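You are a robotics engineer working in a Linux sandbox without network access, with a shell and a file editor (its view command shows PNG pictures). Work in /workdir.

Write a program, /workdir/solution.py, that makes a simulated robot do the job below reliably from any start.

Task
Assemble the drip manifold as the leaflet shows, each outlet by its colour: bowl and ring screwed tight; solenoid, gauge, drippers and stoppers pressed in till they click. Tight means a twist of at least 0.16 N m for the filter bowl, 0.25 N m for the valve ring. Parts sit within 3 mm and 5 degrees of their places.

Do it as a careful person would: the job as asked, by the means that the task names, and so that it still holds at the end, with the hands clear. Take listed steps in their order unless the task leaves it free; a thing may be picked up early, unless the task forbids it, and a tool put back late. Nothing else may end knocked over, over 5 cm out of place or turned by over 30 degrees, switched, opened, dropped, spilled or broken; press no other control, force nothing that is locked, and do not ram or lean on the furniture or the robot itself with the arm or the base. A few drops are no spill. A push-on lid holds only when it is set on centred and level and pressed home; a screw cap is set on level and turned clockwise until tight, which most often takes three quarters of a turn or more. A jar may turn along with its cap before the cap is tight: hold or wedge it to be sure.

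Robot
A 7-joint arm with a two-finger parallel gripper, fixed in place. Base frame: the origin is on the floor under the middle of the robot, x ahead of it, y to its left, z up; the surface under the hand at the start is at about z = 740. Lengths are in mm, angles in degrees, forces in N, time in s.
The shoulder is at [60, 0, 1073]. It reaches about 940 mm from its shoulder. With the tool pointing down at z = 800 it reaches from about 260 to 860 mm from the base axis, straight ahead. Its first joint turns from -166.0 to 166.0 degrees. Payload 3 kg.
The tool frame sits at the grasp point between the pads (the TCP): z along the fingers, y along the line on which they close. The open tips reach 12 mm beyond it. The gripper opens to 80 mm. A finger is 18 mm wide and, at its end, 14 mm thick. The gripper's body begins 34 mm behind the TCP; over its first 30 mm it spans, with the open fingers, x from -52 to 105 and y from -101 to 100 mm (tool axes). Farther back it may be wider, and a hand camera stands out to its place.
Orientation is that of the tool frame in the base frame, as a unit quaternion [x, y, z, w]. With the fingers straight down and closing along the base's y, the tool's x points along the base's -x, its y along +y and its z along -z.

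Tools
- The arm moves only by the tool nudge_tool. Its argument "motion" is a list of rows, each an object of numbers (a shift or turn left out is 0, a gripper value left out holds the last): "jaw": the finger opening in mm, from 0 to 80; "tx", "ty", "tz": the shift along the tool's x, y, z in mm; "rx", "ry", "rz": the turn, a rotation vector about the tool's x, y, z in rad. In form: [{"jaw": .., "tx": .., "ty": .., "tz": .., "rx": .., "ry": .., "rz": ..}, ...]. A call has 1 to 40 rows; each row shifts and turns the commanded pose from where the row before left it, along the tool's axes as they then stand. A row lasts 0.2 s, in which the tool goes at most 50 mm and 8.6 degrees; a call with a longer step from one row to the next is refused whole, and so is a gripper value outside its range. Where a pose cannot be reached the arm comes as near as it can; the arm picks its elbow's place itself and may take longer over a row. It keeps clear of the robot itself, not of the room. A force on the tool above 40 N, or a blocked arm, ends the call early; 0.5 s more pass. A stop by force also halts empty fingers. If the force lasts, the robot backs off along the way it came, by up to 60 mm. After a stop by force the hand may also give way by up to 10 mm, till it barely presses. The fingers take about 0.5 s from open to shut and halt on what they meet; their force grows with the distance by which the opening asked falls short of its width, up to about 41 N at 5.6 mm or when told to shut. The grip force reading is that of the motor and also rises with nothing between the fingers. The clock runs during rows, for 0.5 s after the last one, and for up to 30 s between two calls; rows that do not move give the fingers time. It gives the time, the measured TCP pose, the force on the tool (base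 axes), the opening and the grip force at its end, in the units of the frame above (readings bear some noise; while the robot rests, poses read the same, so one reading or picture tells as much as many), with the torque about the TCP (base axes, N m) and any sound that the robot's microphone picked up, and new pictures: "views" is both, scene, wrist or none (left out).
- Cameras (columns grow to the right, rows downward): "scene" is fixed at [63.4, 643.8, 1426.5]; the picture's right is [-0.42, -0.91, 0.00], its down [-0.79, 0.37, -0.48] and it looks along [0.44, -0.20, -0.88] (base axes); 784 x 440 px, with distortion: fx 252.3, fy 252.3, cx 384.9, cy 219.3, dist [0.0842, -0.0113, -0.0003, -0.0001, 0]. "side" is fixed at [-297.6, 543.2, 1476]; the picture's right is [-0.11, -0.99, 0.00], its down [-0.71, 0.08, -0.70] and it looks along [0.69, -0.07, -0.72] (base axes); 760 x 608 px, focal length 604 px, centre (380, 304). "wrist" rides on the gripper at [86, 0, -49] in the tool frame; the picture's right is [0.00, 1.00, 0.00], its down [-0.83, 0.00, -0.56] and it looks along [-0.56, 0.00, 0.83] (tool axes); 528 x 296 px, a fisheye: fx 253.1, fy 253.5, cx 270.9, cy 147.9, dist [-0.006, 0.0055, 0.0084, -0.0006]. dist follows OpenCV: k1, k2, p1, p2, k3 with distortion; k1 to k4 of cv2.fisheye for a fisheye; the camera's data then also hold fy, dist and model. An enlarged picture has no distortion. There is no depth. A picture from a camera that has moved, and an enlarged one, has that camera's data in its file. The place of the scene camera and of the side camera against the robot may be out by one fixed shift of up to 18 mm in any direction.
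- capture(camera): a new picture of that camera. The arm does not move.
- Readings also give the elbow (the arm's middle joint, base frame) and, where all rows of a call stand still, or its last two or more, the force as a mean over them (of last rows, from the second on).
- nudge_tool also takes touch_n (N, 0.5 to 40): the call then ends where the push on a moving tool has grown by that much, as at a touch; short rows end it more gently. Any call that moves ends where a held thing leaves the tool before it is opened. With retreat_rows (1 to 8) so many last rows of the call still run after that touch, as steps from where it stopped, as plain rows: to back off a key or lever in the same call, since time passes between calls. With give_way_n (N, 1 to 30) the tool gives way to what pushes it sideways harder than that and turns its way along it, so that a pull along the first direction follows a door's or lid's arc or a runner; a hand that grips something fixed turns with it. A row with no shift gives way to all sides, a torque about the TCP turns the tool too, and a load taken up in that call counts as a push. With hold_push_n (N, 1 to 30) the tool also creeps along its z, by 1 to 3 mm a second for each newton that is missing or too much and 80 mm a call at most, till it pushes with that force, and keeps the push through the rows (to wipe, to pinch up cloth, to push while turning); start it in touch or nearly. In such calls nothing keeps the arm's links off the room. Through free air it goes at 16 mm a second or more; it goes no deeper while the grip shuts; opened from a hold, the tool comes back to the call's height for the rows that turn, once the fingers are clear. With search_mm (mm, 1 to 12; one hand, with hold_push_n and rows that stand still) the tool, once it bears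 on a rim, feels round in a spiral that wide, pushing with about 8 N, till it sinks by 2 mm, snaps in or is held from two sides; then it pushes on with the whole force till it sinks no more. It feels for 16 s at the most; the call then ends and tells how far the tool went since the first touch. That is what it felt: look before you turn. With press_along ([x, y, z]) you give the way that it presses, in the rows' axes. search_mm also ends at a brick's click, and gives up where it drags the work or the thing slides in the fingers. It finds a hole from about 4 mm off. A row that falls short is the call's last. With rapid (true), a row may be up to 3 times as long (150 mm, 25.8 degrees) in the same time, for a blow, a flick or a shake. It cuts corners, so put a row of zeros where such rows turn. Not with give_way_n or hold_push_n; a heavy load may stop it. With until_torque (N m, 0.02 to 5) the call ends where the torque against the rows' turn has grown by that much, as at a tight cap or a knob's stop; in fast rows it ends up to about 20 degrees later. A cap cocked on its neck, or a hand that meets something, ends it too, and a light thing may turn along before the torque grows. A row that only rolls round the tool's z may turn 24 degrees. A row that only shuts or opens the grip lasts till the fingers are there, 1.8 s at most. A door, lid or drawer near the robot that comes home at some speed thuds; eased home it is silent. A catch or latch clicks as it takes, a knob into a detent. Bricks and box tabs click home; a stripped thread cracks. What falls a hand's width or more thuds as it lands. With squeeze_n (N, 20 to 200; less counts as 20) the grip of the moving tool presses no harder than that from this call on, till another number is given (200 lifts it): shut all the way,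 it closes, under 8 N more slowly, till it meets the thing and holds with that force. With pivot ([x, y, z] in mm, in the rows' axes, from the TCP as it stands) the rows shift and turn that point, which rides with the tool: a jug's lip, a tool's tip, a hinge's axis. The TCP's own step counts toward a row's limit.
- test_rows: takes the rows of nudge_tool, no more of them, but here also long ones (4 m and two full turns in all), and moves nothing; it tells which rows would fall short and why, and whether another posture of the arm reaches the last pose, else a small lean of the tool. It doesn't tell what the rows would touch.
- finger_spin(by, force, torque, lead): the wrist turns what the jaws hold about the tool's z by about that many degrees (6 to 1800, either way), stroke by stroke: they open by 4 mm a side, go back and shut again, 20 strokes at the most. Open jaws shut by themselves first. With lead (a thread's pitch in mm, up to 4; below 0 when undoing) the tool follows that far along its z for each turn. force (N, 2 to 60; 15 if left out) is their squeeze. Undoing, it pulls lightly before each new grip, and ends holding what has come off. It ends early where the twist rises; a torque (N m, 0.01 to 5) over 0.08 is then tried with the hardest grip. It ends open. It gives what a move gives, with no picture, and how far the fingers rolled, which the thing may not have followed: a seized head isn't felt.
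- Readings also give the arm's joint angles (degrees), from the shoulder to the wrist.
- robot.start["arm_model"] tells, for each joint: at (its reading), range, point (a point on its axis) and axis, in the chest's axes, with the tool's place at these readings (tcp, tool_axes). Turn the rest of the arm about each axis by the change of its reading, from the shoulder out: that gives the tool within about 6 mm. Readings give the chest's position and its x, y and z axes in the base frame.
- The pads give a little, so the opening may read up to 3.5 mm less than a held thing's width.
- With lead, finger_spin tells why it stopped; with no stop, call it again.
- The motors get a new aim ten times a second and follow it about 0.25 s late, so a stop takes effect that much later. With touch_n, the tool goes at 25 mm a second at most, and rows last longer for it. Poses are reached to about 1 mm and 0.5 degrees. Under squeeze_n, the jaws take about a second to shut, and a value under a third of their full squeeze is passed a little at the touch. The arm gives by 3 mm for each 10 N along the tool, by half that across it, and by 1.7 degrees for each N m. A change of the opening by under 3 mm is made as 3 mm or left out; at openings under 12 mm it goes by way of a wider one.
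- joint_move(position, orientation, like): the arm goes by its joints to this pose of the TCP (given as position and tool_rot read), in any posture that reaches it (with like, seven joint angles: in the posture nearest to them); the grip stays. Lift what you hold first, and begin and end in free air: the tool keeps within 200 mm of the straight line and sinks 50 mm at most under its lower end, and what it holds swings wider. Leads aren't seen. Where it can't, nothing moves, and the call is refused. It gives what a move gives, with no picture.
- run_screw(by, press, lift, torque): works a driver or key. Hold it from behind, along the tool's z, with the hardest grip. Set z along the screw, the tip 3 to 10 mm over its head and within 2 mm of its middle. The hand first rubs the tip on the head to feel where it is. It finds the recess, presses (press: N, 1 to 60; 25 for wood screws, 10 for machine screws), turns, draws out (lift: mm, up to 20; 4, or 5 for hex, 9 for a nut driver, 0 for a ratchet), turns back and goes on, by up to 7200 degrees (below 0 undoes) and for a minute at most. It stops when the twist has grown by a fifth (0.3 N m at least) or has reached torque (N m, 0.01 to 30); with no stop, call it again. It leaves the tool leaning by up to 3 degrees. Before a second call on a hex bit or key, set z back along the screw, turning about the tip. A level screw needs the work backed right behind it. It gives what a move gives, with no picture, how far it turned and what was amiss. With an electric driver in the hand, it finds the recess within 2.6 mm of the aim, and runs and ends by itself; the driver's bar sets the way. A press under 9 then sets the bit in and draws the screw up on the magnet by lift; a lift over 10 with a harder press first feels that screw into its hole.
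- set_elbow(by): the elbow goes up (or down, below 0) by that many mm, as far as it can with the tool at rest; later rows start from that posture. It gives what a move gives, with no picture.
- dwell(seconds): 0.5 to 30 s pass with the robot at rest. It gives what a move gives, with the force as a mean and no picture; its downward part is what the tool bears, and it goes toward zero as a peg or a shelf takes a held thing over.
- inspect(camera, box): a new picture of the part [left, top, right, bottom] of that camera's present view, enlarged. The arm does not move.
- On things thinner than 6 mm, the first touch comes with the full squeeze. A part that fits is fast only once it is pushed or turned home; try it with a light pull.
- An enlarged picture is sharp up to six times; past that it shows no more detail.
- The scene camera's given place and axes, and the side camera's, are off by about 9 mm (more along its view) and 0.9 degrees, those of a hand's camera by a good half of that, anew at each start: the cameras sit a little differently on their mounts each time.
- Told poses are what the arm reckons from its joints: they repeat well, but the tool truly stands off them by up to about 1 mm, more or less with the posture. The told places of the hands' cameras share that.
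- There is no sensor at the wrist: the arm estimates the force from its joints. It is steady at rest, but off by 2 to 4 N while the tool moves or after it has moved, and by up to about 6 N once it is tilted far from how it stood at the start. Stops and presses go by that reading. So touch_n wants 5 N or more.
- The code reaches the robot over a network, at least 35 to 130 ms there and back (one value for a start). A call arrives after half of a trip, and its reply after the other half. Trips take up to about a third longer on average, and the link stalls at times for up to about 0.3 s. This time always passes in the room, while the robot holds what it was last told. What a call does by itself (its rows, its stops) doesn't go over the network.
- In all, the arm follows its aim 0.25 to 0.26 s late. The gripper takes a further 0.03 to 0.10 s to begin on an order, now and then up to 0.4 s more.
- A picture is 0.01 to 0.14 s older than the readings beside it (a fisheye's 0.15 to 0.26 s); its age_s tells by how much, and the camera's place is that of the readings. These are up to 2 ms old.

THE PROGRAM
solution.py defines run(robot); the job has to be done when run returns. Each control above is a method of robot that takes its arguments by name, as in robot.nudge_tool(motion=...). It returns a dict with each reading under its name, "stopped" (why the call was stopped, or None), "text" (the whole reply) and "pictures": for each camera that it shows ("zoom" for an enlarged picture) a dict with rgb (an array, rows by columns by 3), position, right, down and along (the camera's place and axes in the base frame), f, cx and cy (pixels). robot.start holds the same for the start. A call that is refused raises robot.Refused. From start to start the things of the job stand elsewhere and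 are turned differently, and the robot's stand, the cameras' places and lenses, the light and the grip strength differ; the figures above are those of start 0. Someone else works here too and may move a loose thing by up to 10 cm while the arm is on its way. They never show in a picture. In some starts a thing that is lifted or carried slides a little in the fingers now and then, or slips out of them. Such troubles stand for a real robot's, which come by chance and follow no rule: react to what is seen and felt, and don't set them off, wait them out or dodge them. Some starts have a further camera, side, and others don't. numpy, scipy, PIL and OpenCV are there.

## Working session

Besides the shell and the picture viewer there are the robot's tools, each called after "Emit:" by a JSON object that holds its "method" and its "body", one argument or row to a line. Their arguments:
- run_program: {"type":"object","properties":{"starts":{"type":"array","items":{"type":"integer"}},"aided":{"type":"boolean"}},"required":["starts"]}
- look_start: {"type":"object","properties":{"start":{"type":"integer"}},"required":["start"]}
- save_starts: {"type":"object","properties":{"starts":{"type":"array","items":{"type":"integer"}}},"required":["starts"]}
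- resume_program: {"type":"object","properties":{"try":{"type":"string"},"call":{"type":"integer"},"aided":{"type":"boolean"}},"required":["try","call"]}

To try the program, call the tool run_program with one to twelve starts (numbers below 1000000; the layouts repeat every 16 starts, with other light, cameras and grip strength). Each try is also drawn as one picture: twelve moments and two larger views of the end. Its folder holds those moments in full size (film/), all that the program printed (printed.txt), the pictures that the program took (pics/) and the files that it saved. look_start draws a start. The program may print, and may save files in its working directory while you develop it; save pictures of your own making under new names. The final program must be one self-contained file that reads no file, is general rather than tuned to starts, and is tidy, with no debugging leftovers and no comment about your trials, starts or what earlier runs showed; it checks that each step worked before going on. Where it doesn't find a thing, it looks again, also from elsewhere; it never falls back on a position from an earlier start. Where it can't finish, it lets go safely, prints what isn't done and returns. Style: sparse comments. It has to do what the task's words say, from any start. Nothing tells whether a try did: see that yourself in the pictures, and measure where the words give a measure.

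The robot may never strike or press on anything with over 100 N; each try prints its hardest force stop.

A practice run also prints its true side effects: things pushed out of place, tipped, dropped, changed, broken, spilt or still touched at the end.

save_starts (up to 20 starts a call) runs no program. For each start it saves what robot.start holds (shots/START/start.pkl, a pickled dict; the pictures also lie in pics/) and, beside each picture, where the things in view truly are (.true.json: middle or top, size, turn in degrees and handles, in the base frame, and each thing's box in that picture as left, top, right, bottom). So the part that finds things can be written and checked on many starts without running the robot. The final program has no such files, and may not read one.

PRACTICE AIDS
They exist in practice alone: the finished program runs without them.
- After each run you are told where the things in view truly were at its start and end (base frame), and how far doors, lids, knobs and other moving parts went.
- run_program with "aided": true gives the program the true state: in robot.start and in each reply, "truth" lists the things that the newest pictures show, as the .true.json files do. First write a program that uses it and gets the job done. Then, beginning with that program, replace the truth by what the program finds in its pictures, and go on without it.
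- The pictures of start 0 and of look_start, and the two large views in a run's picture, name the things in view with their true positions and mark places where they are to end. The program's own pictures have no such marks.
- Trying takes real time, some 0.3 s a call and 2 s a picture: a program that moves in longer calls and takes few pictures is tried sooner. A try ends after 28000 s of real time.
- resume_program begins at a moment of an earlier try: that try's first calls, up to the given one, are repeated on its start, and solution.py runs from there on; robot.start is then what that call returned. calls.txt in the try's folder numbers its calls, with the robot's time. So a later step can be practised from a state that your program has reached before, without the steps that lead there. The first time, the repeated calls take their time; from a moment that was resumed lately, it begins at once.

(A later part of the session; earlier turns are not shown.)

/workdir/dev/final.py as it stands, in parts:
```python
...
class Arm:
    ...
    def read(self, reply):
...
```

```bash
cd /workdir/dev; cp final.py ../solution.py; python3 -c "import ast,sys; ast.parse(open('../solution.py').read())"; grep -n "open(\|pickle\|DBG\|truth" ../solution.py; sed -n 1,420p ../solution.py
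```

```text
1192:    def is_open(self, port):
1649:            ports = [port for port in (GAUGE_PORT, *OUTLETS) if bench.is_open(port)]
1825:                         and bench.is_open(port) and length(port.top - own.top) < (80 if step.kind is BOWL else 60)]
"""Assembles the drip manifold by its leaflet. Lengths are in mm, in the robot's base frame."""
import itertools
from contextlib import suppress
from dataclasses import dataclass, replace
from functools import cached_property

import cv2
import numpy as np
from scipy.ndimage import map_coordinates
from scipy.optimize import least_squares
from scipy.spatial import ConvexHull, cKDTree
from scipy.spatial.transform import Rotation

TABLE = 740.0
UP = np.array([0.0, 0.0, 1.0])
HOVER, FLOOR_GAP = 60.0, 1.8
LEAD, THREAD = 2.4, 1080
GIVE = np.array([0.23, 0.23, 0.38])


class Trouble(Exception):
    """A step went wrong in a way that another try may mend."""


class Refusal(Trouble):
    """The robot won't make a move."""


class Hopeless(Exception):
    """The job can't be finished."""


# ---------------------------------------------------------------- geometry

def unit(v):
    v = np.asarray(v, float)
    return v / (np.linalg.norm(v, axis=-1, keepdims=True) + 1e-12)


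def length(v):
    return float(np.linalg.norm(v))


def turn(vector):
    return Rotation.from_rotvec(vector).as_matrix()


def turn_vector(matrix):
    return Rotation.from_matrix(matrix).as_rotvec()


def angle_between(a, b):
    return float(np.degrees(np.arccos(np.clip(unit(a) @ unit(b), -1, 1))))


def heading(degrees):
    return np.array([np.cos(np.radians(degrees)), np.sin(np.radians(degrees)), 0.0])


def bearing(v):
    return float(np.degrees(np.arctan2(v[1], v[0])))


def wrap(degrees):
    return (degrees + 180) % 360 - 180


def attitude(yaw, pitch=0.0, roll=0.0):
    """Fingers down with the camera towards `yaw`; a positive pitch raises the camera."""
    x = heading(yaw)
    level = np.column_stack([x, np.cross(-UP, x), -UP])
    return level @ turn([np.radians(roll), 0, 0]) @ turn([0, np.radians(pitch), 0])


def across(axis):
    first = unit(np.cross(axis, UP if abs(axis[2]) < 0.9 else [1.0, 0, 0]))
    return first, np.cross(axis, first)


def circle(count):
    a = np.linspace(0, 2 * np.pi, count, endpoint=False)
    return np.column_stack([np.cos(a), np.sin(a), np.zeros(count)])


def grid(xs, ys, z, spacing):
    steps = [np.linspace(a, b, int((b - a) / spacing) + 2) for a, b in (xs, ys)]
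    return np.dstack([*np.meshgrid(*steps), np.full((len(steps[1]), len(steps[0])), z)]).reshape(-1, 3)


@dataclass
class Frame:
    """Place and heading of something that stands on the bench."""
    x: float
    y: float
    yaw: float
    z: float = TABLE

    @property
    def axes(self):
        return np.column_stack([heading(self.yaw), heading(self.yaw + 90), UP])

    def world(self, points):
        return np.asarray(points, float) @ self.axes.T + [self.x, self.y, self.z]

    def local(self, points):
        return (np.asarray(points, float) - [self.x, self.y, self.z]) @ self.axes

    def nudged(self, change, pivot=np.zeros(3)):
        """Shifted along its own axes and turned about its own point `pivot`: `change` is x, y, yaw and maybe z."""
        dx, dy, yaw, dz = (*change, 0)[:4]
        x, y, z = self.world(pivot + [dx, dy, dz]) - Frame(0, 0, self.yaw + yaw, 0).world(pivot)
        return Frame(x, y, self.yaw + yaw, z)


class View:
    """A picture with its camera; `mount` corrects the camera's told place and axes."""

    def __init__(self, picture, mount=None, gain=1.0):
        self.picture = picture
        self.image = np.asarray(picture["rgb"], np.float32) * np.float32(gain)
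        self.height, self.width = self.image.shape[:2]
        self.focal = np.array([picture["f"], picture.get("fy", picture["f"])], float)
        self.centre = np.array([picture["cx"], picture["cy"]], float)
        self.model = picture.get("model")
        self.dist = np.array(picture.get("dist", np.zeros(5)), float)
        self.hidden = np.zeros((self.height, self.width), np.uint8)
        self.remount(np.zeros(6) if mount is None else mount)

    def remount(self, mount):
        axes = np.column_stack([self.picture[k] for k in ("right", "down", "along")])
        self.eye = np.asarray(self.picture["position"], float) + axes @ mount[:3]
        self.axes = axes @ turn(np.radians(mount[3:]))
        return self

    def project(self, points):
        c = (np.asarray(points, float) - self.eye) @ self.axes
        k = self.dist
        if self.model == "fisheye":
            r = np.hypot(c[..., 0], c[..., 1]) + 1e-9
            t = np.arctan2(r, c[..., 2])
            scale = t * np.polyval([k[3], k[2], k[1], k[0], 1], t * t) / r
        else:
            scale = 1 / np.maximum(c[..., 2], 1e-3)
        return c[..., :2] * scale[..., None] * self.focal + self.centre

    def rays(self, pixels):
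        n = (np.atleast_2d(pixels) - self.centre) / self.focal
        if self.model == "fisheye":
            n = cv2.fisheye.undistortPoints(n[:, None], np.eye(3), self.dist)[:, 0]
        return unit(np.column_stack([n, np.ones(len(n))]) @ self.axes.T)

    def on_level(self, pixels, z):
        d = self.rays(pixels)
        return self.eye + d * ((z - self.eye[2]) / np.minimum(d[:, 2], -1e-3))[:, None]

    def shows(self, pixels, border=0):
        inside = np.all((pixels >= border) & (pixels <= [self.width - border, self.height - border]), axis=-1)
        column, line = np.moveaxis(np.clip(pixels, 0, [self.width - 1, self.height - 1]).astype(int), -1, 0)
        return inside & (self.hidden[line, column] == 0)

    def scale(self, point):
        """Pixels to a millimetre at that point."""
        stretch = 1 if self.model == "fisheye" else max(0.2, unit(point - self.eye) @ self.axes[:, 2]) ** -1.5
        return stretch * self.focal[0] / length(point - self.eye)

    def sight(self, point):
        """How well the view shows a thing there: less from afar, and less at a slant."""
        return 250 / length(point - self.eye) * unit(self.eye - point)[2] ** 2

    @cached_property
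    def colours(self):
        """How much each pixel of the white-balanced view looks like each colour of the parts."""
        image = blur(self.image, 0.6) + 3
        light = image.mean(2)
        red, blue = np.log(image[..., 0] / image[..., 1]), np.log(image[..., 2] / image[..., 1])
        wood = ((np.abs(red - 0.19) < 0.09) & (np.abs(blue + 0.25) < 0.11) & (light > 45)).astype(np.float32)
        shade = np.ones_like(light)
        for _ in range(2):
            wood *= shade > 0.68
            small = cv2.resize(np.dstack([wood * light, wood]), None, fx=0.125, fy=0.125, interpolation=cv2.INTER_AREA)
            sums = blur(small, 5) + 0.05 * small.mean((0, 1)) + [1e-2, 1e-4]
            shade = light / cv2.resize(sums[..., 0] / sums[..., 1], light.shape[::-1])
        maps = {"red": ramp(red, 0.38, 0.62) * ramp(blue, -0.7, -0.45),
                "green": ramp(red, 0.05, -0.25) * ramp(blue, -0.05, -0.2),
                "blue": ramp(blue, 0.0, 0.3) * ramp(blue - red, 0.1, 0.4),
                "yellow": (ramp(blue, -0.48, -0.75) * ramp(red, 0.75, 0.55) * ramp(red, -0.1, 0.05)
                           * ramp(shade, 0.12, 0.2))}
        dull = 1 - np.maximum.reduce(list(maps.values()))
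        cool = ramp(red - blue, 0.34, 0.2)
        maps["black"] = dull * ramp(shade - 0.22 * cool, 0.52, 0.4)
        maps["grey"] = dull * cool * ramp(shade, 0.35, 0.52)
        maps["white"] = dull * cool * ramp(shade, 0.6, 0.9)
        matter = np.maximum.reduce(list(maps.values()))
        steel = np.maximum(maps["grey"], maps["black"] * cool)
        return maps | {"matter": matter, "steel": steel, "hole": 1 - maps["white"], "wood": wood, "shade": shade}

    def hide(self, pieces, pose):
        """Marks the pixels that these convex pieces of the hand cover."""
        for piece in pieces:
            padded = piece + 1.2 * np.sign(piece - piece.mean(0))
            fill(self.hidden, self.project(pose.position + padded @ pose.rot.T), 1)

    def cover(self, part, margin):
        """Marks the pixels that a part covers."""
        pixels = self.project(part.rings(part.kind.profile + [margin, 0], 20))
        for i in range(len(pixels) - 1):
            fill(self.hidden, pixels[i:i + 2], 1)

    def warp(self, image, places):
        """What `image` shows at a grid of places."""
        pixels = self.project(places).astype(np.float32)
        return cv2.remap(image.astype(np.float32), pixels - 0.5, None, cv2.INTER_LINEAR)

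    def sample(self, image, pixels):
        at = [pixels[..., 1] - 0.5, pixels[..., 0] - 0.5]
        if image.ndim == 2:
            return map_coordinates(image, at, order=1, mode="nearest")
        return np.stack([map_coordinates(image[..., c], at, order=1, mode="nearest") for c in range(3)], -1)


def ramp(value, low, high):
    return np.clip((value - low) / (high - low), 0, 1)


def fill(canvas, pixels, value):
    hull = cv2.convexHull(np.round((np.clip(pixels.reshape(-1, 2), -4e3, 4e3) - 0.5) * 8).astype(np.int32))
    cv2.fillConvexPoly(canvas, hull, value, cv2.LINE_8, 3)


def blur(image, sigma):
    return cv2.GaussianBlur(image, (0, 0), sigma)


def peak(profiles, offsets):
    """Place and height of each row's maximum, and whether it lies inside the row."""
    rows = np.arange(len(profiles))
    k = profiles.argmax(1)
    inner = (k > 0) & (k < len(offsets) - 1)
    k = np.clip(k, 1, len(offsets) - 2)
    a, b, c = (profiles[rows, k + d] for d in (-1, 0, 1))
    fine = np.clip(0.5 * (a - c) / np.minimum(a - 2 * b + c, -1e-9), -1, 1)
    return offsets[k] + fine * (offsets[1] - offsets[0]), b, inner


# ---------------------------------------------------------------- the manifold

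@dataclass(eq=False)
class Port:
    """A chamfered bore. The manifold's frame lies on the bench under the outlets, with x along the flow."""
    top: np.ndarray
    radius: float

    def at(self, height):
        return np.array([*self.top[:2], height])


FILTER = Port(np.array([-260.0, 0, 70]), 12.8)
VALVE = Port(np.array([-182.0, 0, 68]), 20.4)
SOCKET = Port(np.array([-182.0, 0, 100]), 6.2)
GAUGE_PORT = Port(np.array([-116.0, 0, 62]), 5.2)
OUTLETS = [Port(np.array([x, y, 66.0]), 4.2) for y in (21, -21) for x in (-60, -20, 20, 60)]


# ---------------------------------------------------------------- the parts

@dataclass(eq=False)
class Kind:
    """A turned part. `bands` are (radius, height, colour up to the next band), from its foot up.

    `rests` are the tilts at which it can lie; `marks` are discs (radius, height, colour, side that shows them).
    """
    name: str
    bands: list
    rests: tuple
    marks: tuple = ()

    def __post_init__(self):
        self.profile = np.array([band[:2] for band in self.bands], float)
        self.colours = [band[2] if len(band) > 2 else None for band in self.bands]
        self.radius, self.height = self.profile.max(0)
        self.palette = set(self.colours) - {None}


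def dripper(colour):
    outline = [(3, 0), (4, 1), (4, 11), (9, 11), (10, 12), (10, 24), (8, 26), (2, 26), (2, 31), (2.8, 31), (1.8, 36)]
    return Kind(colour + " dripper", [(r, h, colour) for r, h in outline], (90, 0))


def plain(name, colour, outline, rests, marks=()):
    return Kind(name, [(r, h, colour) for r, h in outline], rests, marks)


SCREEN = Kind("filter screen", [(11, 0, "yellow"), (12, 1, "yellow"), (12, 8), (11.6, 8, "grey"), (11.6, 61.5),
                                (12, 61.5, "yellow"), (12, 69, "yellow"), (11, 70)], (0, 90))
BOWL = plain("filter bowl", "black", [(21.5, 0), (21.5, 40), (21, 40), (21, 43), (17, 47)], (0, 90, 180))
DIAPHRAGM = plain("diaphragm", "red", [(20, 0), (20, 3), (6, 3), (6, 17), (5, 18)], (0, 135, 180))
SPRING = plain("spring", "grey", [(7.8, 0), (8.7, 0.9), (8.7, 17.1), (7.8, 18)], (0, 90), ((6.6, 18, None, 1),))
BONNET = plain("bonnet", "green", [(24.3, 0), (24.3, 2.4), (23.7, 3), (16, 3), (16, 20), (14, 22), (11, 22),
                                   (11, 31.3), (10.3, 32)], (0, 115, 180))
RING = plain("valve ring", "white", [(29.8, 0), (29.8, 14.5), (29.3, 14.5), (29.3, 17.2), (28.5, 18)], (0, 90, 180),
             ((16.8, 17, "hole", 1), (16.8, 15, "hole", -1)))
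SOLENOID = Kind("solenoid", [(5, 0, "yellow"), (6, 1, "yellow"), (6, 9), (13, 9, "yellow"), (13, 15),
                             (13.5, 15, "black"), (13.5, 45, "black"), (11.5, 47), (5, 47, "black"), (5, 50)],
                (90, 0, 180))
GAUGE = Kind("gauge", [(4, 0, "yellow"), (5, 1, "yellow"), (5, 12), (7.6, 12, "yellow"), (7.6, 19), (18, 19, "steel"),
                       (20, 21, "steel"), (20, 34, "grey"), (19, 35)], (0, 47, 90, 180), ((18.5, 35.3, "white", 1),))
STOPPER = plain("black stopper", "black", [(3, 0), (4, 1), (4, 11), (9, 11), (10, 12), (10, 22), (8.5, 23.5)],
                (0, 90, 61, 180))
FITTINGS = {"red": dripper("red"), "green": dripper("green"), "blue": dripper("blue"), "black": STOPPER}
KINDS = [SCREEN, BOWL, DIAPHRAGM, SPRING, BONNET, RING, SOLENOID, GAUGE, *FITTINGS.values()]


@dataclass(eq=False)
class Part:
    kind: Kind
    foot: np.ndarray
    axis: np.ndarray
    score: float = 0.0
    sight: float = 0.0

    @classmethod
    def resting(cls, kind, middle, tilt, yaw, floor=TABLE):
        t = np.radians(tilt)
        axis = np.cos(t) * UP + np.sin(t) * heading(yaw)
        foot = np.array([middle[0], middle[1], 0.0]) - axis * kind.height / 2
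        foot[2] = floor - (kind.profile @ [-np.sin(t), np.cos(t)]).min()
        return cls(kind, foot, axis)

    def at(self, height):
        return self.foot + height * self.axis

    @property
    def middle(self):
        return self.at(self.kind.height / 2)

    @property
    def tilt(self):
        return angle_between(self.axis, UP)

    @property
    def lowest(self):
        return self.foot[2] + (self.kind.profile @ [-length(self.axis[:2]), self.axis[2]]).min()

    def moved(self, shift, rot=np.eye(3), pivot=np.zeros(3)):
        return Part(self.kind, pivot + shift + rot @ (self.foot - pivot), rot @ self.axis, self.score, self.sight)

    def turned(self, rot):
        return self.moved(np.zeros(3), rot)

    def facing(self, direction):
        """The same part; end for end if both ends are alike and its axis then lies nearer to `direction`."""
        if self.kind in (SCREEN, SPRING) and self.axis @ direction < 0:
            return Part(self.kind, self.at(self.kind.height), -self.axis, self.score, self.sight)
        return self

    def clearance(self, points):
        """How far points lie outside the part; not above zero inside it."""
        outline = np.vstack([[0, 0], self.kind.profile, [0, self.kind.height]])
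        canvas = np.ones((1000, 1000), np.uint8)
        cv2.fillPoly(canvas, [np.round((outline + [0, 10]) * 10).astype(np.int32)], 0)
        height = (points - self.foot) @ self.axis
        radius = np.linalg.norm(points - self.foot - height[..., None] * self.axis, axis=-1)
        distances = cv2.distanceTransform(canvas, cv2.DIST_L2, 5) / 10
        return map_coordinates(distances, [(height + 10) * 10, radius * 10], order=1, mode="nearest")

    def rings(self, profile, count):
        around = circle(count)[:, :2] @ np.array(across(self.axis))
        return self.foot + profile[:, None, 1:] * self.axis + profile[:, None, :1] * around

    @cached_property
    def skin(self):
        spacing = 4.0
        closed = np.vstack([[0, 0], self.kind.profile, [0, self.kind.height]])
        dense = np.vstack([np.linspace(a, b, int(length(b - a) / spacing) + 2)[1:] for a, b in zip(closed, closed[1:])])
        counts = np.maximum(1, np.ceil(2 * np.pi * dense[:, 0] / spacing).astype(int))
        return np.vstack([self.rings(level[None], count)[0] for level, count in zip(dense, counts)])


@dataclass(eq=False)
class Step:
    """A part, its port, the height of its foot when it is home, and how it gets there."""
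    kind: Kind
    port: Port
    seat: float
    way: str
    twist: float = 0.0

    @property
    def home(self):
        return Part(self.kind, self.port.at(self.seat), UP)


FIRST_STEPS = [Step(SCREEN, FILTER, 30, "drop"), Step(BOWL, FILTER, 62, "screw", 0.16),
               Step(DIAPHRAGM, VALVE, 61, "drop"), Step(SPRING, VALVE, 64.5, "drop"), Step(BONNET, VALVE, 68, "drop"),
               Step(RING, VALVE, 58, "screw", 0.25), Step(SOLENOID, SOCKET, 91, "press"),
               Step(GAUGE, GAUGE_PORT, 50, "press")]
# For each kind: the height of the pads' middle on it, its width there, and the squeeze.
HOLDS = {SCREEN: (59, 24, 30), BOWL: (30, 43, 200), DIAPHRAGM: (20, 12, 30), SPRING: (17.5, 17.4, 20),
         BONNET: (18, 32, 200), RING: (14, 59.6, 200), SOLENOID: (30, 27, 200), GAUGE: (26, 40, 200),
         **{kind: (18.5, 20, 200) for kind in FITTINGS.values()}, STOPPER: (17, 20, 200)}
FALLEN_HOLDS = {DIAPHRAGM: (1.5, 40, 20), SPRING: (9, 17.4, 20), RING: (9, 59.6, 200), SCREEN: (35, 23.2, 30)}


# ---------------------------------------------------------------- the robot's body

def prism(outline, y0, y1):
    return np.array([(x, y, z) for x, z in outline for y in (y0, y1)], float)


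HAND_BODY = [
    prism([(-19, -34), (19, -34), (32, -92), (32, -104), (-32, -104), (-32, -92)], -103, 103),
    prism([(94, -48), (109, -69), (88, -83), (74, -61)], -13, 13),
    prism([(80, -62), (86, -72), (30, -98), (27, -86)], -6, 6),
    prism([(-29, -44), (-52, -44), (-52, -88), (-29, -88)], -23, 23),
    np.vstack([circle(8) * 50 + [0, 0, -100], circle(8) * 54 + [0, 0, -295]]),
    prism([(-38, -105), (38, -105), (38, -145), (-38, -145)], -92, 92),
]


def fingers(opening):
```

Emit:
{"method": "run_program", "body": {
  "starts": [200,201,202,203,204,205,206,207,208,209,210,211]
}}

```text
start 200: the program ran to its end; ended at 1210 s after 1008 calls; force stops 0; side effects: none; picture: runs/026_start200/film.png
truly, at the start (base frame, mm): filter screen middle [290.0, 837.0, 775.0], turned -172.0 degrees; valve diaphragm middle [146.0, 526.0, 749.0], turned 96.0 degrees; diaphragm spring middle [148.0, 614.0, 749.0], turned -108.0 degrees; valve bonnet middle [242.0, 613.0, 756.0], turned 38.0 degrees; filter bowl middle [452.0, 742.0, 763.0], turned -163.0 degrees; valve ring middle [285.0, 398.0, 749.0], turned 33.0 degrees; valve solenoid middle [738.0, 417.0, 753.0], turned -92.0 degrees; pressure gauge middle [585.0, 564.0, 758.0], turned -19.0 degrees; red dripper middle [534.0, 323.0, 750.0], turned -151.0 degrees; blue dripper middle [407.0, 429.0, 750.0], turned -154.0 degrees; black outlet stopper middle [861.0, 191.0, 752.0], turned -120.0 degrees; green dripper middle [427.0, 223.0, 750.0], turned 22.0 degrees; green dripper middle [797.0, 49.0, 750.0], turned -170.0 degrees; red dripper middle [803.0, 142.0, 750.0], turned -120.0 degrees; blue dripper middle [643.0, 472.0, 750.0], turned -175.0 degrees; black outlet stopper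 middle [440.0, 364.0, 752.0], turned 117.0 degrees
truly, at the end (base frame, mm): filter screen middle [385.0, 599.0, 805.0], turned 83.0 degrees; valve diaphragm middle [440.0, 545.0, 810.0], turned 69.0 degrees; diaphragm spring middle [440.0, 544.0, 814.0], turned -144.0 degrees; valve bonnet middle [441.0, 544.0, 824.0], turned 34.0 degrees; filter bowl middle [385.0, 599.0, 826.0], turned 146.0 degrees; valve ring middle [441.0, 545.0, 807.0], turned 68.0 degrees; valve solenoid middle [441.0, 544.0, 855.0], turned 50.0 degrees; pressure gauge middle [488.0, 498.0, 808.0], turned 127.0 degrees; red dripper middle [513.0, 444.0, 813.0], turned -63.0 degrees; blue dripper middle [599.0, 418.0, 813.0], turned -46.0 degrees; black outlet stopper middle [570.0, 388.0, 807.0], turned -139.0 degrees; green dripper middle [542.0, 474.0, 813.0], turned -26.0 degrees; green dripper middle [598.0, 360.0, 813.0], turned -70.0 degrees; red dripper middle [571.0, 446.0, 813.0], turned -33.0 degrees; blue dripper middle [541.0, 416.0, 813.0], turned 88.0 degrees; black outlet stopper middle [628.0, 389.0, 807.0], turned 152.0 degrees

start 201: the program ran to its end; ended at 1128 s after 918 calls; force stops 0; side effects: none; picture: runs/026_start201/film.png
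truly, at the start (base frame, mm): filter screen middle [309.0, 673.0, 775.0], turned 52.0 degrees; valve diaphragm middle [139.0, 756.0, 749.0], turned -38.0 degrees; diaphragm spring middle [-42.0, 797.0, 749.0], turned 36.0 degrees; valve bonnet middle [143.0, 471.0, 756.0], turned -107.0 degrees; filter bowl middle [42.0, 635.0, 763.0], turned -151.0 degrees; valve ring middle [103.0, 564.0, 749.0], turned 38.0 degrees; valve solenoid middle [631.0, 227.0, 753.0], turned -25.0 degrees; pressure gauge middle [570.0, 415.0, 758.0], turned 130.0 degrees; red dripper middle [424.0, 568.0, 750.0], turned -25.0 degrees; blue dripper middle [425.0, 165.0, 750.0], turned -94.0 degrees; black outlet stopper middle [706.0, 119.0, 752.0], turned 55.0 degrees; green dripper middle [478.0, 80.0, 750.0], turned -70.0 degrees; green dripper middle [407.0, 257.0, 750.0], turned -124.0 degrees; red dripper middle [542.0, 80.0, 750.0], turned -169.0 degrees; blue dripper middle [293.0, 335.0, 750.0], turned 164.0 degrees; black outlet stopper middle [260.0, 376.0, 752.0], turned 20.0 degrees
truly, at the end (base frame, mm): filter screen middle [248.0, 600.0, 805.0], turned 57.0 degrees; valve diaphragm middle [303.0, 545.0, 810.0], turned -63.0 degrees; diaphragm spring middle [303.0, 545.0, 814.0], turned -24.0 degrees; valve bonnet middle [303.0, 545.0, 824.0], turned -102.0 degrees; filter bowl middle [248.0, 600.0, 826.0], turned -125.0 degrees; valve ring middle [303.0, 545.0, 807.0], turned 66.0 degrees; valve solenoid middle [303.0, 545.0, 855.0], turned -38.0 degrees; pressure gauge middle [350.0, 498.0, 808.0], turned 80.0 degrees; red dripper middle [374.0, 444.0, 813.0], turned -76.0 degrees; blue dripper middle [403.0, 416.0, 813.0], turned -41.0 degrees; black outlet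 stopper middle [489.0, 389.0, 807.0], turned 95.0 degrees; green dripper middle [404.0, 474.0, 813.0], turned -4.0 degrees; green dripper middle [459.0, 359.0, 813.0], turned -46.0 degrees; red dripper middle [432.0, 445.0, 813.0], turned 6.0 degrees; blue dripper middle [461.0, 417.0, 813.0], turned 6.0 degrees; black outlet stopper middle [431.0, 387.0, 807.0], turned 16.0 degrees

start 202: the program ran to its end; ended at 1189 s after 1072 calls; force stops 0; side effects: drip outlet3 on the floor; picture: runs/026_start202/film.png
truly, at the start (base frame, mm): filter screen middle [101.0, 702.0, 775.0], turned -137.0 degrees; valve diaphragm middle [224.0, 703.0, 749.0], turned 83.0 degrees; diaphragm spring middle [190.0, 773.0, 749.0], turned 70.0 degrees; valve bonnet middle [126.0, 456.0, 756.0], turned 58.0 degrees; filter bowl middle [-3.0, 680.0, 763.0], turned 86.0 degrees; valve ring middle [-70.0, 616.0, 749.0], turned -72.0 degrees; valve solenoid middle [656.0, 193.0, 753.0], turned -128.0 degrees; pressure gauge middle [610.0, 108.0, 758.0], turned -33.0 degrees; red dripper middle [170.0, 306.0, 750.0], turned -43.0 degrees; blue dripper middle [610.0, 364.0, 750.0], turned 58.0 degrees; black outlet stopper middle [584.0, 192.0, 752.0], turned -62.0 degrees; green dripper middle [540.0, 225.0, 750.0], turned 95.0 degrees; green dripper middle [227.0, 280.0, 750.0], turned -172.0 degrees; red dripper middle [373.0, 125.0, 750.0], turned -68.0 degrees; blue dripper middle [282.0, 234.0, 750.0], turned -127.0 degrees; black outlet stopper middle [253.0, 377.0, 752.0], turned -116.0 degrees
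truly, at the end (base frame, mm): filter screen middle [175.0, 597.0, 805.0], turned -128.0 degrees; valve diaphragm middle [230.0, 542.0, 810.0], turned 109.0 degrees; diaphragm spring middle [230.0, 543.0, 814.0], turned 98.0 degrees; valve bonnet middle [229.0, 543.0, 824.0], turned 58.0 degrees; filter bowl middle [174.0, 597.0, 826.0], turned 138.0 degrees; valve ring middle [230.0, 543.0, 807.0], turned -104.0 degrees; valve solenoid middle [229.0, 543.0, 855.0], turned 9.0 degrees; pressure gauge middle [277.0, 496.0, 808.0], turned -174.0 degrees; red dripper middle [360.0, 444.0, 813.0], turned -5.0 degrees; blue dripper middle [331.0, 414.0, 813.0], turned -43.0 degrees; black outlet stopper middle [359.0, 386.0, 807.0], turned -65.0 degrees; green dripper middle [278.0, -795.0, 10.0], turned 151.0 degrees; green dripper middle [332.0, 472.0, 813.0], turned -4.0 degrees; red dripper middle [302.0, 442.0, 813.0], turned -53.0 degrees; blue dripper middle [389.0, 416.0, 813.0], turned -12.0 degrees; black outlet stopper middle [417.0, 388.0, 807.0], turned -169.0 degrees
Stopped, as no green dripper can be found. Not fitted: green dripper.

start 203: the program ran to its end; ended at 1132 s after 940 calls; force stops 0; side effects: none; picture: runs/026_start203/film.png
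truly, at the start (base frame, mm): filter screen middle [567.0, 475.0, 775.0], turned 34.0 degrees; valve diaphragm middle [678.0, 232.0, 749.0], turned 130.0 degrees; diaphragm spring middle [477.0, 243.0, 749.0], turned 172.0 degrees; valve bonnet middle [401.0, 129.0, 756.0], turned -73.0 degrees; filter bowl middle [566.0, 279.0, 763.0], turned -33.0 degrees; valve ring middle [419.0, 400.0, 749.0], turned 162.0 degrees; valve solenoid middle [461.0, -15.0, 753.0], turned -92.0 degrees; pressure gauge middle [713.0, -412.0, 758.0], turned -155.0 degrees; red dripper middle [539.0, -531.0, 750.0], turned -94.0 degrees; blue dripper middle [369.0, -323.0, 750.0], turned 104.0 degrees; black outlet stopper middle [546.0, -260.0, 752.0], turned 66.0 degrees; green dripper middle [345.0, -172.0, 750.0], turned -136.0 degrees; green dripper middle [442.0, -239.0, 750.0], turned 93.0 degrees; red dripper middle [407.0, -68.0, 750.0], turned -145.0 degrees; blue dripper middle [350.0, -249.0, 750.0], turned -135.0 degrees; black outlet stopper middle [340.0, -112.0, 752.0], turned -97.0 degrees
truly, at the end (base frame, mm): filter screen middle [550.0, 149.0, 805.0], turned 25.0 degrees; valve diaphragm middle [549.0, 72.0, 810.0], turned 150.0 degrees; diaphragm spring middle [550.0, 72.0, 814.0], turned 168.0 degrees; valve bonnet middle [550.0, 72.0, 824.0], turned -63.0 degrees; filter bowl middle [550.0, 150.0, 826.0], turned -17.0 degrees; valve ring middle [550.0, 72.0, 807.0], turned 143.0 degrees; valve solenoid middle [550.0, 72.0, 855.0], turned -104.0 degrees; pressure gauge middle [550.0, 6.0, 808.0], turned 80.0 degrees; red dripper middle [571.0, -90.0, 813.0], turned -61.0 degrees; blue dripper middle [529.0, -90.0, 813.0], turned -88.0 degrees; black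 outlet stopper middle [572.0, -170.0, 807.0], turned 88.0 degrees; green dripper middle [571.0, -50.0, 813.0], turned -48.0 degrees; green dripper middle [530.0, -170.0, 813.0], turned -90.0 degrees; red dripper middle [529.0, -50.0, 813.0], turned -122.0 degrees; blue dripper middle [572.0, -130.0, 813.0], turned -39.0 degrees; black outlet stopper middle [530.0, -130.0, 807.0], turned -131.0 degrees

start 204: the program ran to its end; ended at 1086 s after 923 calls; force stops 0; side effects: none; picture: runs/026_start204/film.png
truly, at the start (base frame, mm): filter screen middle [638.0, 262.0, 775.0], turned -40.0 degrees; valve diaphragm middle [441.0, 114.0, 749.0], turned 20.0 degrees; diaphragm spring middle [511.0, 479.0, 749.0], turned 144.0 degrees; valve bonnet middle [476.0, 334.0, 756.0], turned 26.0 degrees; filter bowl middle [767.0, 30.0, 763.0], turned -125.0 degrees; valve ring middle [515.0, 68.0, 749.0], turned 178.0 degrees; valve solenoid middle [714.0, -299.0, 753.0], turned -178.0 degrees; pressure gauge middle [490.0, -458.0, 758.0], turned -14.0 degrees; red dripper middle [576.0, -459.0, 750.0], turned -111.0 degrees; blue dripper middle [769.0, -118.0, 750.0], turned 9.0 degrees; black outlet stopper middle [421.0, -371.0, 752.0], turned 177.0 degrees; green dripper middle [443.0, -228.0, 750.0], turned 48.0 degrees; green dripper middle [426.0, -59.0, 750.0], turned 111.0 degrees; red dripper middle [651.0, -324.0, 750.0], turned -148.0 degrees; blue dripper middle [463.0, -293.0, 750.0], turned -126.0 degrees; black outlet stopper middle [657.0, -409.0, 752.0], turned 33.0 degrees
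truly, at the end (base frame, mm): filter screen middle [659.0, 149.0, 805.0], turned -57.0 degrees; valve diaphragm middle [657.0, 70.0, 810.0], turned 30.0 degrees; diaphragm spring middle [657.0, 70.0, 814.0], turned 76.0 degrees; valve bonnet middle [657.0, 70.0, 824.0], turned -32.0 degrees; filter bowl middle [659.0, 148.0, 826.0], turned -81.0 degrees; valve ring middle [657.0, 70.0, 807.0], turned -142.0 degrees; valve solenoid middle [657.0, 70.0, 855.0], turned -51.0 degrees; pressure gauge middle [655.0, 4.0, 808.0], turned -110.0 degrees; red dripper middle [633.0, -51.0, 813.0], turned -101.0 degrees; blue dripper middle [632.0, -91.0, 813.0], turned -113.0 degrees; black outlet stopper middle [631.0, -131.0, 807.0], turned -112.0 degrees; green dripper middle [675.0, -52.0, 813.0], turned -70.0 degrees; green dripper middle [630.0, -171.0, 813.0], turned -82.0 degrees; red dripper middle [674.0, -92.0, 813.0], turned -42.0 degrees; blue dripper middle [673.0, -132.0, 813.0], turned -92.0 degrees; black outlet stopper middle [672.0, -172.0, 807.0], turned 72.0 degrees

start 205: the program ran to its end; ended at 1922 s after 1576 calls; force stops 0; side effects: none; picture: runs/026_start205/film.png
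truly, at the start (base frame, mm): filter screen middle [230.0, 649.0, 775.0], turned 64.0 degrees; valve diaphragm middle [376.0, 640.0, 749.0], turned 146.0 degrees; diaphragm spring middle [134.0, 568.0, 749.0], turned -56.0 degrees; valve bonnet middle [143.0, 496.0, 756.0], turned 134.0 degrees; filter bowl middle [204.0, 453.0, 763.0], turned 103.0 degrees; valve ring middle [68.0, 635.0, 749.0], turned -47.0 degrees; valve solenoid middle [345.0, 368.0, 753.0], turned -103.0 degrees; pressure gauge middle [638.0, 43.0, 758.0], turned 180.0 degrees; red dripper middle [525.0, 493.0, 750.0], turned -49.0 degrees; blue dripper middle [374.0, 301.0, 750.0], turned -101.0 degrees; black outlet stopper middle [440.0, 165.0, 752.0], turned 81.0 degrees; green dripper middle [551.0, 21.0, 750.0], turned 44.0 degrees; green dripper middle [287.0, 250.0, 750.0], turned 103.0 degrees; red dripper middle [595.0, 501.0, 750.0], turned 131.0 degrees; blue dripper middle [730.0, 340.0, 750.0], turned 66.0 degrees; black outlet stopper middle [279.0, 311.0, 752.0], turned -127.0 degrees
truly, at the end (base frame, mm): 
Stopped, as the black stopper couldn't be fitted (the black stopper doesn't go in). Not fitted: black stopper, green dripper.

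start 206: the program ran to its end; ended at 1079 s after 907 calls; force stops 0; side effects: none; picture: runs/026_start206/film.png
truly, at the start (base frame, mm): filter screen middle [103.0, 763.0, 775.0], turned 113.0 degrees; valve diaphragm middle [-153.0, 646.0, 749.0], turned -154.0 degrees; diaphragm spring middle [164.0, 628.0, 749.0], turned 92.0 degrees; valve bonnet middle [26.0, 548.0, 756.0], turned -126.0 degrees; filter bowl middle [142.0, 344.0, 763.0], turned -161.0 degrees; valve ring middle [63.0, 421.0, 749.0], turned 102.0 degrees; valve solenoid middle [629.0, 159.0, 753.0], turned -159.0 degrees; pressure gauge middle [605.0, 395.0, 758.0], turned 140.0 degrees; red dripper middle [530.0, 436.0, 750.0], turned -115.0 degrees; blue dripper middle [650.0, 52.0, 750.0], turned 62.0 degrees; black outlet stopper middle [732.0, 158.0, 752.0], turned -23.0 degrees; green dripper middle [391.0, 240.0, 750.0], turned -73.0 degrees; green dripper middle [297.0, 247.0, 750.0], turned 180.0 degrees; red dripper middle [347.0, 130.0, 750.0], turned 156.0 degrees; blue dripper middle [760.0, 235.0, 750.0], turned 10.0 degrees; black outlet stopper middle [234.0, 395.0, 752.0], turned 20.0 degrees
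truly, at the end (base frame, mm): filter screen middle [248.0, 532.0, 805.0], turned 123.0 degrees; valve diaphragm middle [304.0, 477.0, 810.0], turned 125.0 degrees; diaphragm spring middle [304.0, 477.0, 814.0], turned 57.0 degrees; valve bonnet middle [304.0, 477.0, 824.0], turned -176.0 degrees; filter bowl middle [248.0, 532.0, 826.0], turned -167.0 degrees; valve ring middle [303.0, 477.0, 807.0], turned 90.0 degrees; valve solenoid middle [304.0, 477.0, 855.0], turned -10.0 degrees; pressure gauge middle [350.0, 430.0, 808.0], turned 90.0 degrees; red dripper middle [374.0, 375.0, 813.0], turned -65.0 degrees; blue dripper middle [402.0, 347.0, 813.0], turned -64.0 degrees; black outlet stopper middle [488.0, 320.0, 807.0], turned 3.0 degrees; green dripper middle [459.0, 290.0, 813.0], turned -48.0 degrees; green dripper middle [404.0, 405.0, 813.0], turned -5.0 degrees; red dripper middle [432.0, 376.0, 813.0], turned -17.0 degrees; blue dripper middle [460.0, 348.0, 813.0], turned 6.0 degrees; black outlet stopper middle [430.0, 319.0, 807.0], turned -44.0 degrees

start 207: the program ran to its end; ended at 1256 s after 1045 calls; force stops 0; side effects: none; picture: runs/026_start207/film.png
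truly, at the start (base frame, mm): filter screen middle [413.0, 656.0, 775.0], turned -156.0 degrees; valve diaphragm middle [362.0, 778.0, 749.0], turned 136.0 degrees; diaphragm spring middle [326.0, 347.0, 749.0], turned 114.0 degrees; valve bonnet middle [278.0, 783.0, 756.0], turned -130.0 degrees; filter bowl middle [244.0, 622.0, 763.0], turned -19.0 degrees; valve ring middle [271.0, 428.0, 749.0], turned 175.0 degrees; valve solenoid middle [411.0, 261.0, 753.0], turned 97.0 degrees; pressure gauge middle [680.0, 2.0, 758.0], turned -145.0 degrees; red dripper middle [503.0, 108.0, 750.0], turned 171.0 degrees; blue dripper middle [621.0, 559.0, 750.0], turned 166.0 degrees; black outlet stopper middle [728.0, 35.0, 752.0], turned -11.0 degrees; green dripper middle [776.0, 439.0, 750.0], turned 132.0 degrees; green dripper middle [667.0, 386.0, 750.0], turned 60.0 degrees; red dripper middle [444.0, 335.0, 750.0], turned -43.0 degrees; blue dripper middle [567.0, 51.0, 750.0], turned -108.0 degrees; black outlet stopper middle [468.0, 196.0, 752.0], turned -163.0 degrees
truly, at the end (base frame, mm): filter screen middle [354.0, 565.0, 805.0], turned -157.0 degrees; valve diaphragm middle [410.0, 510.0, 810.0], turned 136.0 degrees; diaphragm spring middle [410.0, 510.0, 814.0], turned 99.0 degrees; valve bonnet middle [410.0, 510.0, 824.0], turned -160.0 degrees; filter bowl middle [354.0, 565.0, 826.0], turned 57.0 degrees; valve ring middle [409.0, 510.0, 807.0], turned -150.0 degrees; valve solenoid middle [410.0, 510.0, 855.0], turned -3.0 degrees; pressure gauge middle [456.0, 463.0, 808.0], turned 165.0 degrees; red dripper middle [539.0, 410.0, 813.0], turned -26.0 degrees; blue dripper middle [509.0, 381.0, 813.0], turned -77.0 degrees; black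 outlet stopper middle [595.0, 354.0, 807.0], turned 45.0 degrees; green dripper middle [566.0, 324.0, 813.0], turned 84.0 degrees; green dripper middle [510.0, 439.0, 813.0], turned -4.0 degrees; red dripper middle [481.0, 409.0, 813.0], turned -52.0 degrees; blue dripper middle [567.0, 382.0, 813.0], turned -34.0 degrees; black outlet stopper middle [537.0, 352.0, 807.0], turned -126.0 degrees

start 208: the program ran to its end; ended at 1183 s after 994 calls; force stops 0; side effects: none; picture: runs/026_start208/film.png
truly, at the start (base frame, mm): filter screen middle [369.0, 741.0, 775.0], turned -96.0 degrees; valve diaphragm middle [258.0, 789.0, 749.0], turned 127.0 degrees; diaphragm spring middle [324.0, 711.0, 749.0], turned 100.0 degrees; valve bonnet middle [132.0, 687.0, 756.0], turned 115.0 degrees; filter bowl middle [16.0, 615.0, 763.0], turned -159.0 degrees; valve ring middle [100.0, 559.0, 749.0], turned -71.0 degrees; valve solenoid middle [747.0, 291.0, 753.0], turned -137.0 degrees; pressure gauge middle [688.0, 175.0, 758.0], turned -149.0 degrees; red dripper middle [319.0, 293.0, 750.0], turned -149.0 degrees; blue dripper middle [716.0, 469.0, 750.0], turned -167.0 degrees; black outlet stopper middle [679.0, 91.0, 750.0], turned -105.0 degrees; green dripper middle [497.0, 502.0, 750.0], turned -129.0 degrees; green dripper middle [546.0, 297.0, 750.0], turned -108.0 degrees; red dripper middle [543.0, 552.0, 750.0], turned 100.0 degrees; blue dripper middle [749.0, 397.0, 750.0], turned 85.0 degrees; black outlet stopper middle [575.0, 462.0, 752.0], turned -165.0 degrees
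truly, at the end (base frame, mm): filter screen middle [246.0, 604.0, 805.0], turned -26.0 degrees; valve diaphragm middle [301.0, 549.0, 810.0], turned -115.0 degrees; diaphragm spring middle [301.0, 549.0, 814.0], turned 72.0 degrees; valve bonnet middle [301.0, 548.0, 824.0], turned 104.0 degrees; filter bowl middle [246.0, 604.0, 826.0], turned -164.0 degrees; valve ring middle [301.0, 549.0, 807.0], turned 165.0 degrees; valve solenoid middle [301.0, 548.0, 855.0], turned -20.0 degrees; pressure gauge middle [348.0, 502.0, 808.0], turned 86.0 degrees; red dripper middle [373.0, 448.0, 813.0], turned -94.0 degrees; blue dripper middle [401.0, 420.0, 813.0], turned -21.0 degrees; black outlet stopper middle [429.0, 391.0, 807.0], turned -80.0 degrees; green dripper middle [402.0, 477.0, 813.0], turned 29.0 degrees; green dripper middle [457.0, 363.0, 813.0], turned -48.0 degrees; red dripper middle [430.0, 449.0, 813.0], turned 17.0 degrees; blue dripper middle [459.0, 421.0, 813.0], turned -15.0 degrees; black outlet stopper middle [487.0, 392.0, 807.0], turned -172.0 degrees

start 209: the program ran to its end; ended at 1151 s after 913 calls; force stops 0; side effects: none; picture: runs/026_start209/film.png
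truly, at the start (base frame, mm): filter screen middle [510.0, 570.0, 775.0], turned 118.0 degrees; valve diaphragm middle [414.0, 275.0, 749.0], turned -152.0 degrees; diaphragm spring middle [444.0, 188.0, 749.0], turned -28.0 degrees; valve bonnet middle [752.0, 446.0, 756.0], turned 70.0 degrees; filter bowl middle [614.0, 377.0, 763.0], turned 10.0 degrees; valve ring middle [410.0, 390.0, 749.0], turned -33.0 degrees; valve solenoid middle [352.0, -87.0, 753.0], turned -45.0 degrees; pressure gauge middle [330.0, -181.0, 758.0], turned 122.0 degrees; red dripper middle [546.0, -370.0, 750.0], turned -105.0 degrees; blue dripper middle [376.0, -285.0, 750.0], turned -115.0 degrees; black outlet stopper middle [450.0, -52.0, 752.0], turned -175.0 degrees; green dripper middle [662.0, 84.0, 750.0], turned 166.0 degrees; green dripper middle [372.0, 143.0, 750.0], turned 29.0 degrees; red dripper middle [496.0, -430.0, 750.0], turned -139.0 degrees; blue dripper middle [739.0, -175.0, 750.0], turned -94.0 degrees; black outlet stopper middle [349.0, -21.0, 752.0], turned 57.0 degrees
truly, at the end (base frame, mm): filter screen middle [553.0, 252.0, 805.0], turned 112.0 degrees; valve diaphragm middle [551.0, 174.0, 810.0], turned -158.0 degrees; diaphragm spring middle [552.0, 174.0, 814.0], turned -24.0 degrees; valve bonnet middle [552.0, 175.0, 824.0], turned 119.0 degrees; filter bowl middle [553.0, 252.0, 826.0], turned 64.0 degrees; valve ring middle [552.0, 174.0, 807.0], turned -65.0 degrees; valve solenoid middle [552.0, 175.0, 855.0], turned -13.0 degrees; pressure gauge middle [550.0, 108.0, 808.0], turned -79.0 degrees; red dripper middle [528.0, 52.0, 813.0], turned -109.0 degrees; blue dripper middle [528.0, 12.0, 813.0], turned -97.0 degrees; black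 outlet stopper middle [568.0, -69.0, 807.0], turned -162.0 degrees; green dripper middle [570.0, 51.0, 813.0], turned -44.0 degrees; green dripper middle [526.0, -68.0, 813.0], turned -48.0 degrees; red dripper middle [570.0, 11.0, 813.0], turned -40.0 degrees; blue dripper middle [569.0, -29.0, 813.0], turned -38.0 degrees; black outlet stopper middle [527.0, -28.0, 807.0], turned 125.0 degrees

start 210: the program ran to its end; ended at 1232 s after 1040 calls; force stops 0; side effects: none; picture: runs/026_start210/film.png
truly, at the start (base frame, mm): filter screen middle [270.0, 697.0, 775.0], turned -35.0 degrees; valve diaphragm middle [187.0, 439.0, 749.0], turned -106.0 degrees; diaphragm spring middle [349.0, 312.0, 749.0], turned 87.0 degrees; valve bonnet middle [209.0, 552.0, 756.0], turned 130.0 degrees; filter bowl middle [257.0, 610.0, 763.0], turned -37.0 degrees; valve ring middle [310.0, 436.0, 749.0], turned -51.0 degrees; valve solenoid middle [809.0, 178.0, 753.0], turned -40.0 degrees; pressure gauge middle [795.0, 78.0, 758.0], turned -132.0 degrees; red dripper middle [873.0, 334.0, 750.0], turned 18.0 degrees; blue dripper middle [831.0, 292.0, 750.0], turned -99.0 degrees; black outlet stopper middle [766.0, 131.0, 752.0], turned -111.0 degrees; green dripper middle [667.0, 400.0, 750.0], turned 24.0 degrees; green dripper middle [457.0, 264.0, 750.0], turned 38.0 degrees; red dripper middle [460.0, 195.0, 750.0], turned -43.0 degrees; blue dripper middle [698.0, 204.0, 750.0], turned -119.0 degrees; black outlet stopper middle [508.0, 284.0, 752.0], turned -166.0 degrees
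truly, at the end (base frame, mm): filter screen middle [355.0, 566.0, 805.0], turned -47.0 degrees; valve diaphragm middle [409.0, 511.0, 810.0], turned -114.0 degrees; diaphragm spring middle [410.0, 511.0, 814.0], turned 113.0 degrees; valve bonnet middle [409.0, 511.0, 824.0], turned 127.0 degrees; filter bowl middle [354.0, 566.0, 826.0], turned 68.0 degrees; valve ring middle [409.0, 511.0, 807.0], turned -3.0 degrees; valve solenoid middle [409.0, 511.0, 855.0], turned -35.0 degrees; pressure gauge middle [456.0, 465.0, 808.0], turned 103.0 degrees; red dripper middle [481.0, 410.0, 813.0], turned -77.0 degrees; blue dripper middle [567.0, 383.0, 813.0], turned -44.0 degrees; black outlet stopper middle [595.0, 355.0, 807.0], turned -84.0 degrees; green dripper middle [565.0, 325.0, 813.0], turned 27.0 degrees; green dripper middle [510.0, 440.0, 813.0], turned -23.0 degrees; red dripper middle [539.0, 411.0, 813.0], turned -28.0 degrees; blue dripper middle [509.0, 382.0, 813.0], turned -63.0 degrees; black outlet stopper middle [537.0, 353.0, 807.0], turned -145.0 degrees

start 211: the program ran to its end; ended at 1104 s after 1012 calls; force stops 0; side effects: drip outlet6 on the floor; picture: runs/026_start211/film.png
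truly, at the start (base frame, mm): filter screen middle [381.0, 286.0, 775.0], turned -74.0 degrees; valve diaphragm middle [384.0, 546.0, 749.0], turned -105.0 degrees; diaphragm spring middle [340.0, 434.0, 749.0], turned -73.0 degrees; valve bonnet middle [438.0, 466.0, 756.0], turned -110.0 degrees; filter bowl middle [547.0, 444.0, 763.0], turned 108.0 degrees; valve ring middle [423.0, 194.0, 749.0], turned 90.0 degrees; valve solenoid middle [698.0, -283.0, 753.0], turned -41.0 degrees; pressure gauge middle [671.0, -379.0, 758.0], turned -12.0 degrees; red dripper middle [661.0, -139.0, 750.0], turned 69.0 degrees; blue dripper middle [378.0, -330.0, 750.0], turned 106.0 degrees; black outlet stopper middle [456.0, 63.0, 752.0], turned -56.0 degrees; green dripper middle [377.0, -112.0, 750.0], turned 10.0 degrees; green dripper middle [430.0, -107.0, 750.0], turned -99.0 degrees; red dripper middle [645.0, -37.0, 750.0], turned 12.0 degrees; blue dripper middle [340.0, -201.0, 750.0], turned -66.0 degrees; black outlet stopper middle [455.0, -352.0, 752.0], turned -111.0 degrees
truly, at the end (base frame, mm): filter screen middle [551.0, 251.0, 805.0], turned -64.0 degrees; valve diaphragm middle [552.0, 174.0, 810.0], turned -174.0 degrees; diaphragm spring middle [552.0, 174.0, 814.0], turned -121.0 degrees; valve bonnet middle [552.0, 175.0, 824.0], turned -165.0 degrees; filter bowl middle [552.0, 252.0, 826.0], turned 133.0 degrees; valve ring middle [552.0, 174.0, 807.0], turned 164.0 degrees; valve solenoid middle [552.0, 175.0, 855.0], turned -106.0 degrees; pressure gauge middle [552.0, 108.0, 808.0], turned -152.0 degrees; red dripper middle [572.0, 12.0, 813.0], turned -40.0 degrees; blue dripper middle [572.0, -28.0, 813.0], turned 135.0 degrees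; black outlet stopper middle [572.0, -68.0, 807.0], turned -106.0 degrees; green dripper middle [572.0, 52.0, 813.0], turned -50.0 degrees; green dripper middle [430.0, -107.0, 750.0], turned -99.0 degrees; red dripper middle [530.0, 52.0, 813.0], turned -122.0 degrees; blue dripper middle [74.0, -325.0, 10.0], turned -36.0 degrees; black outlet stopper middle [455.0, -352.0, 752.0], turned -111.0 degrees
Stopped, as no blue dripper can be found. Not fitted: blue dripper, black stopper, green dripper.
```

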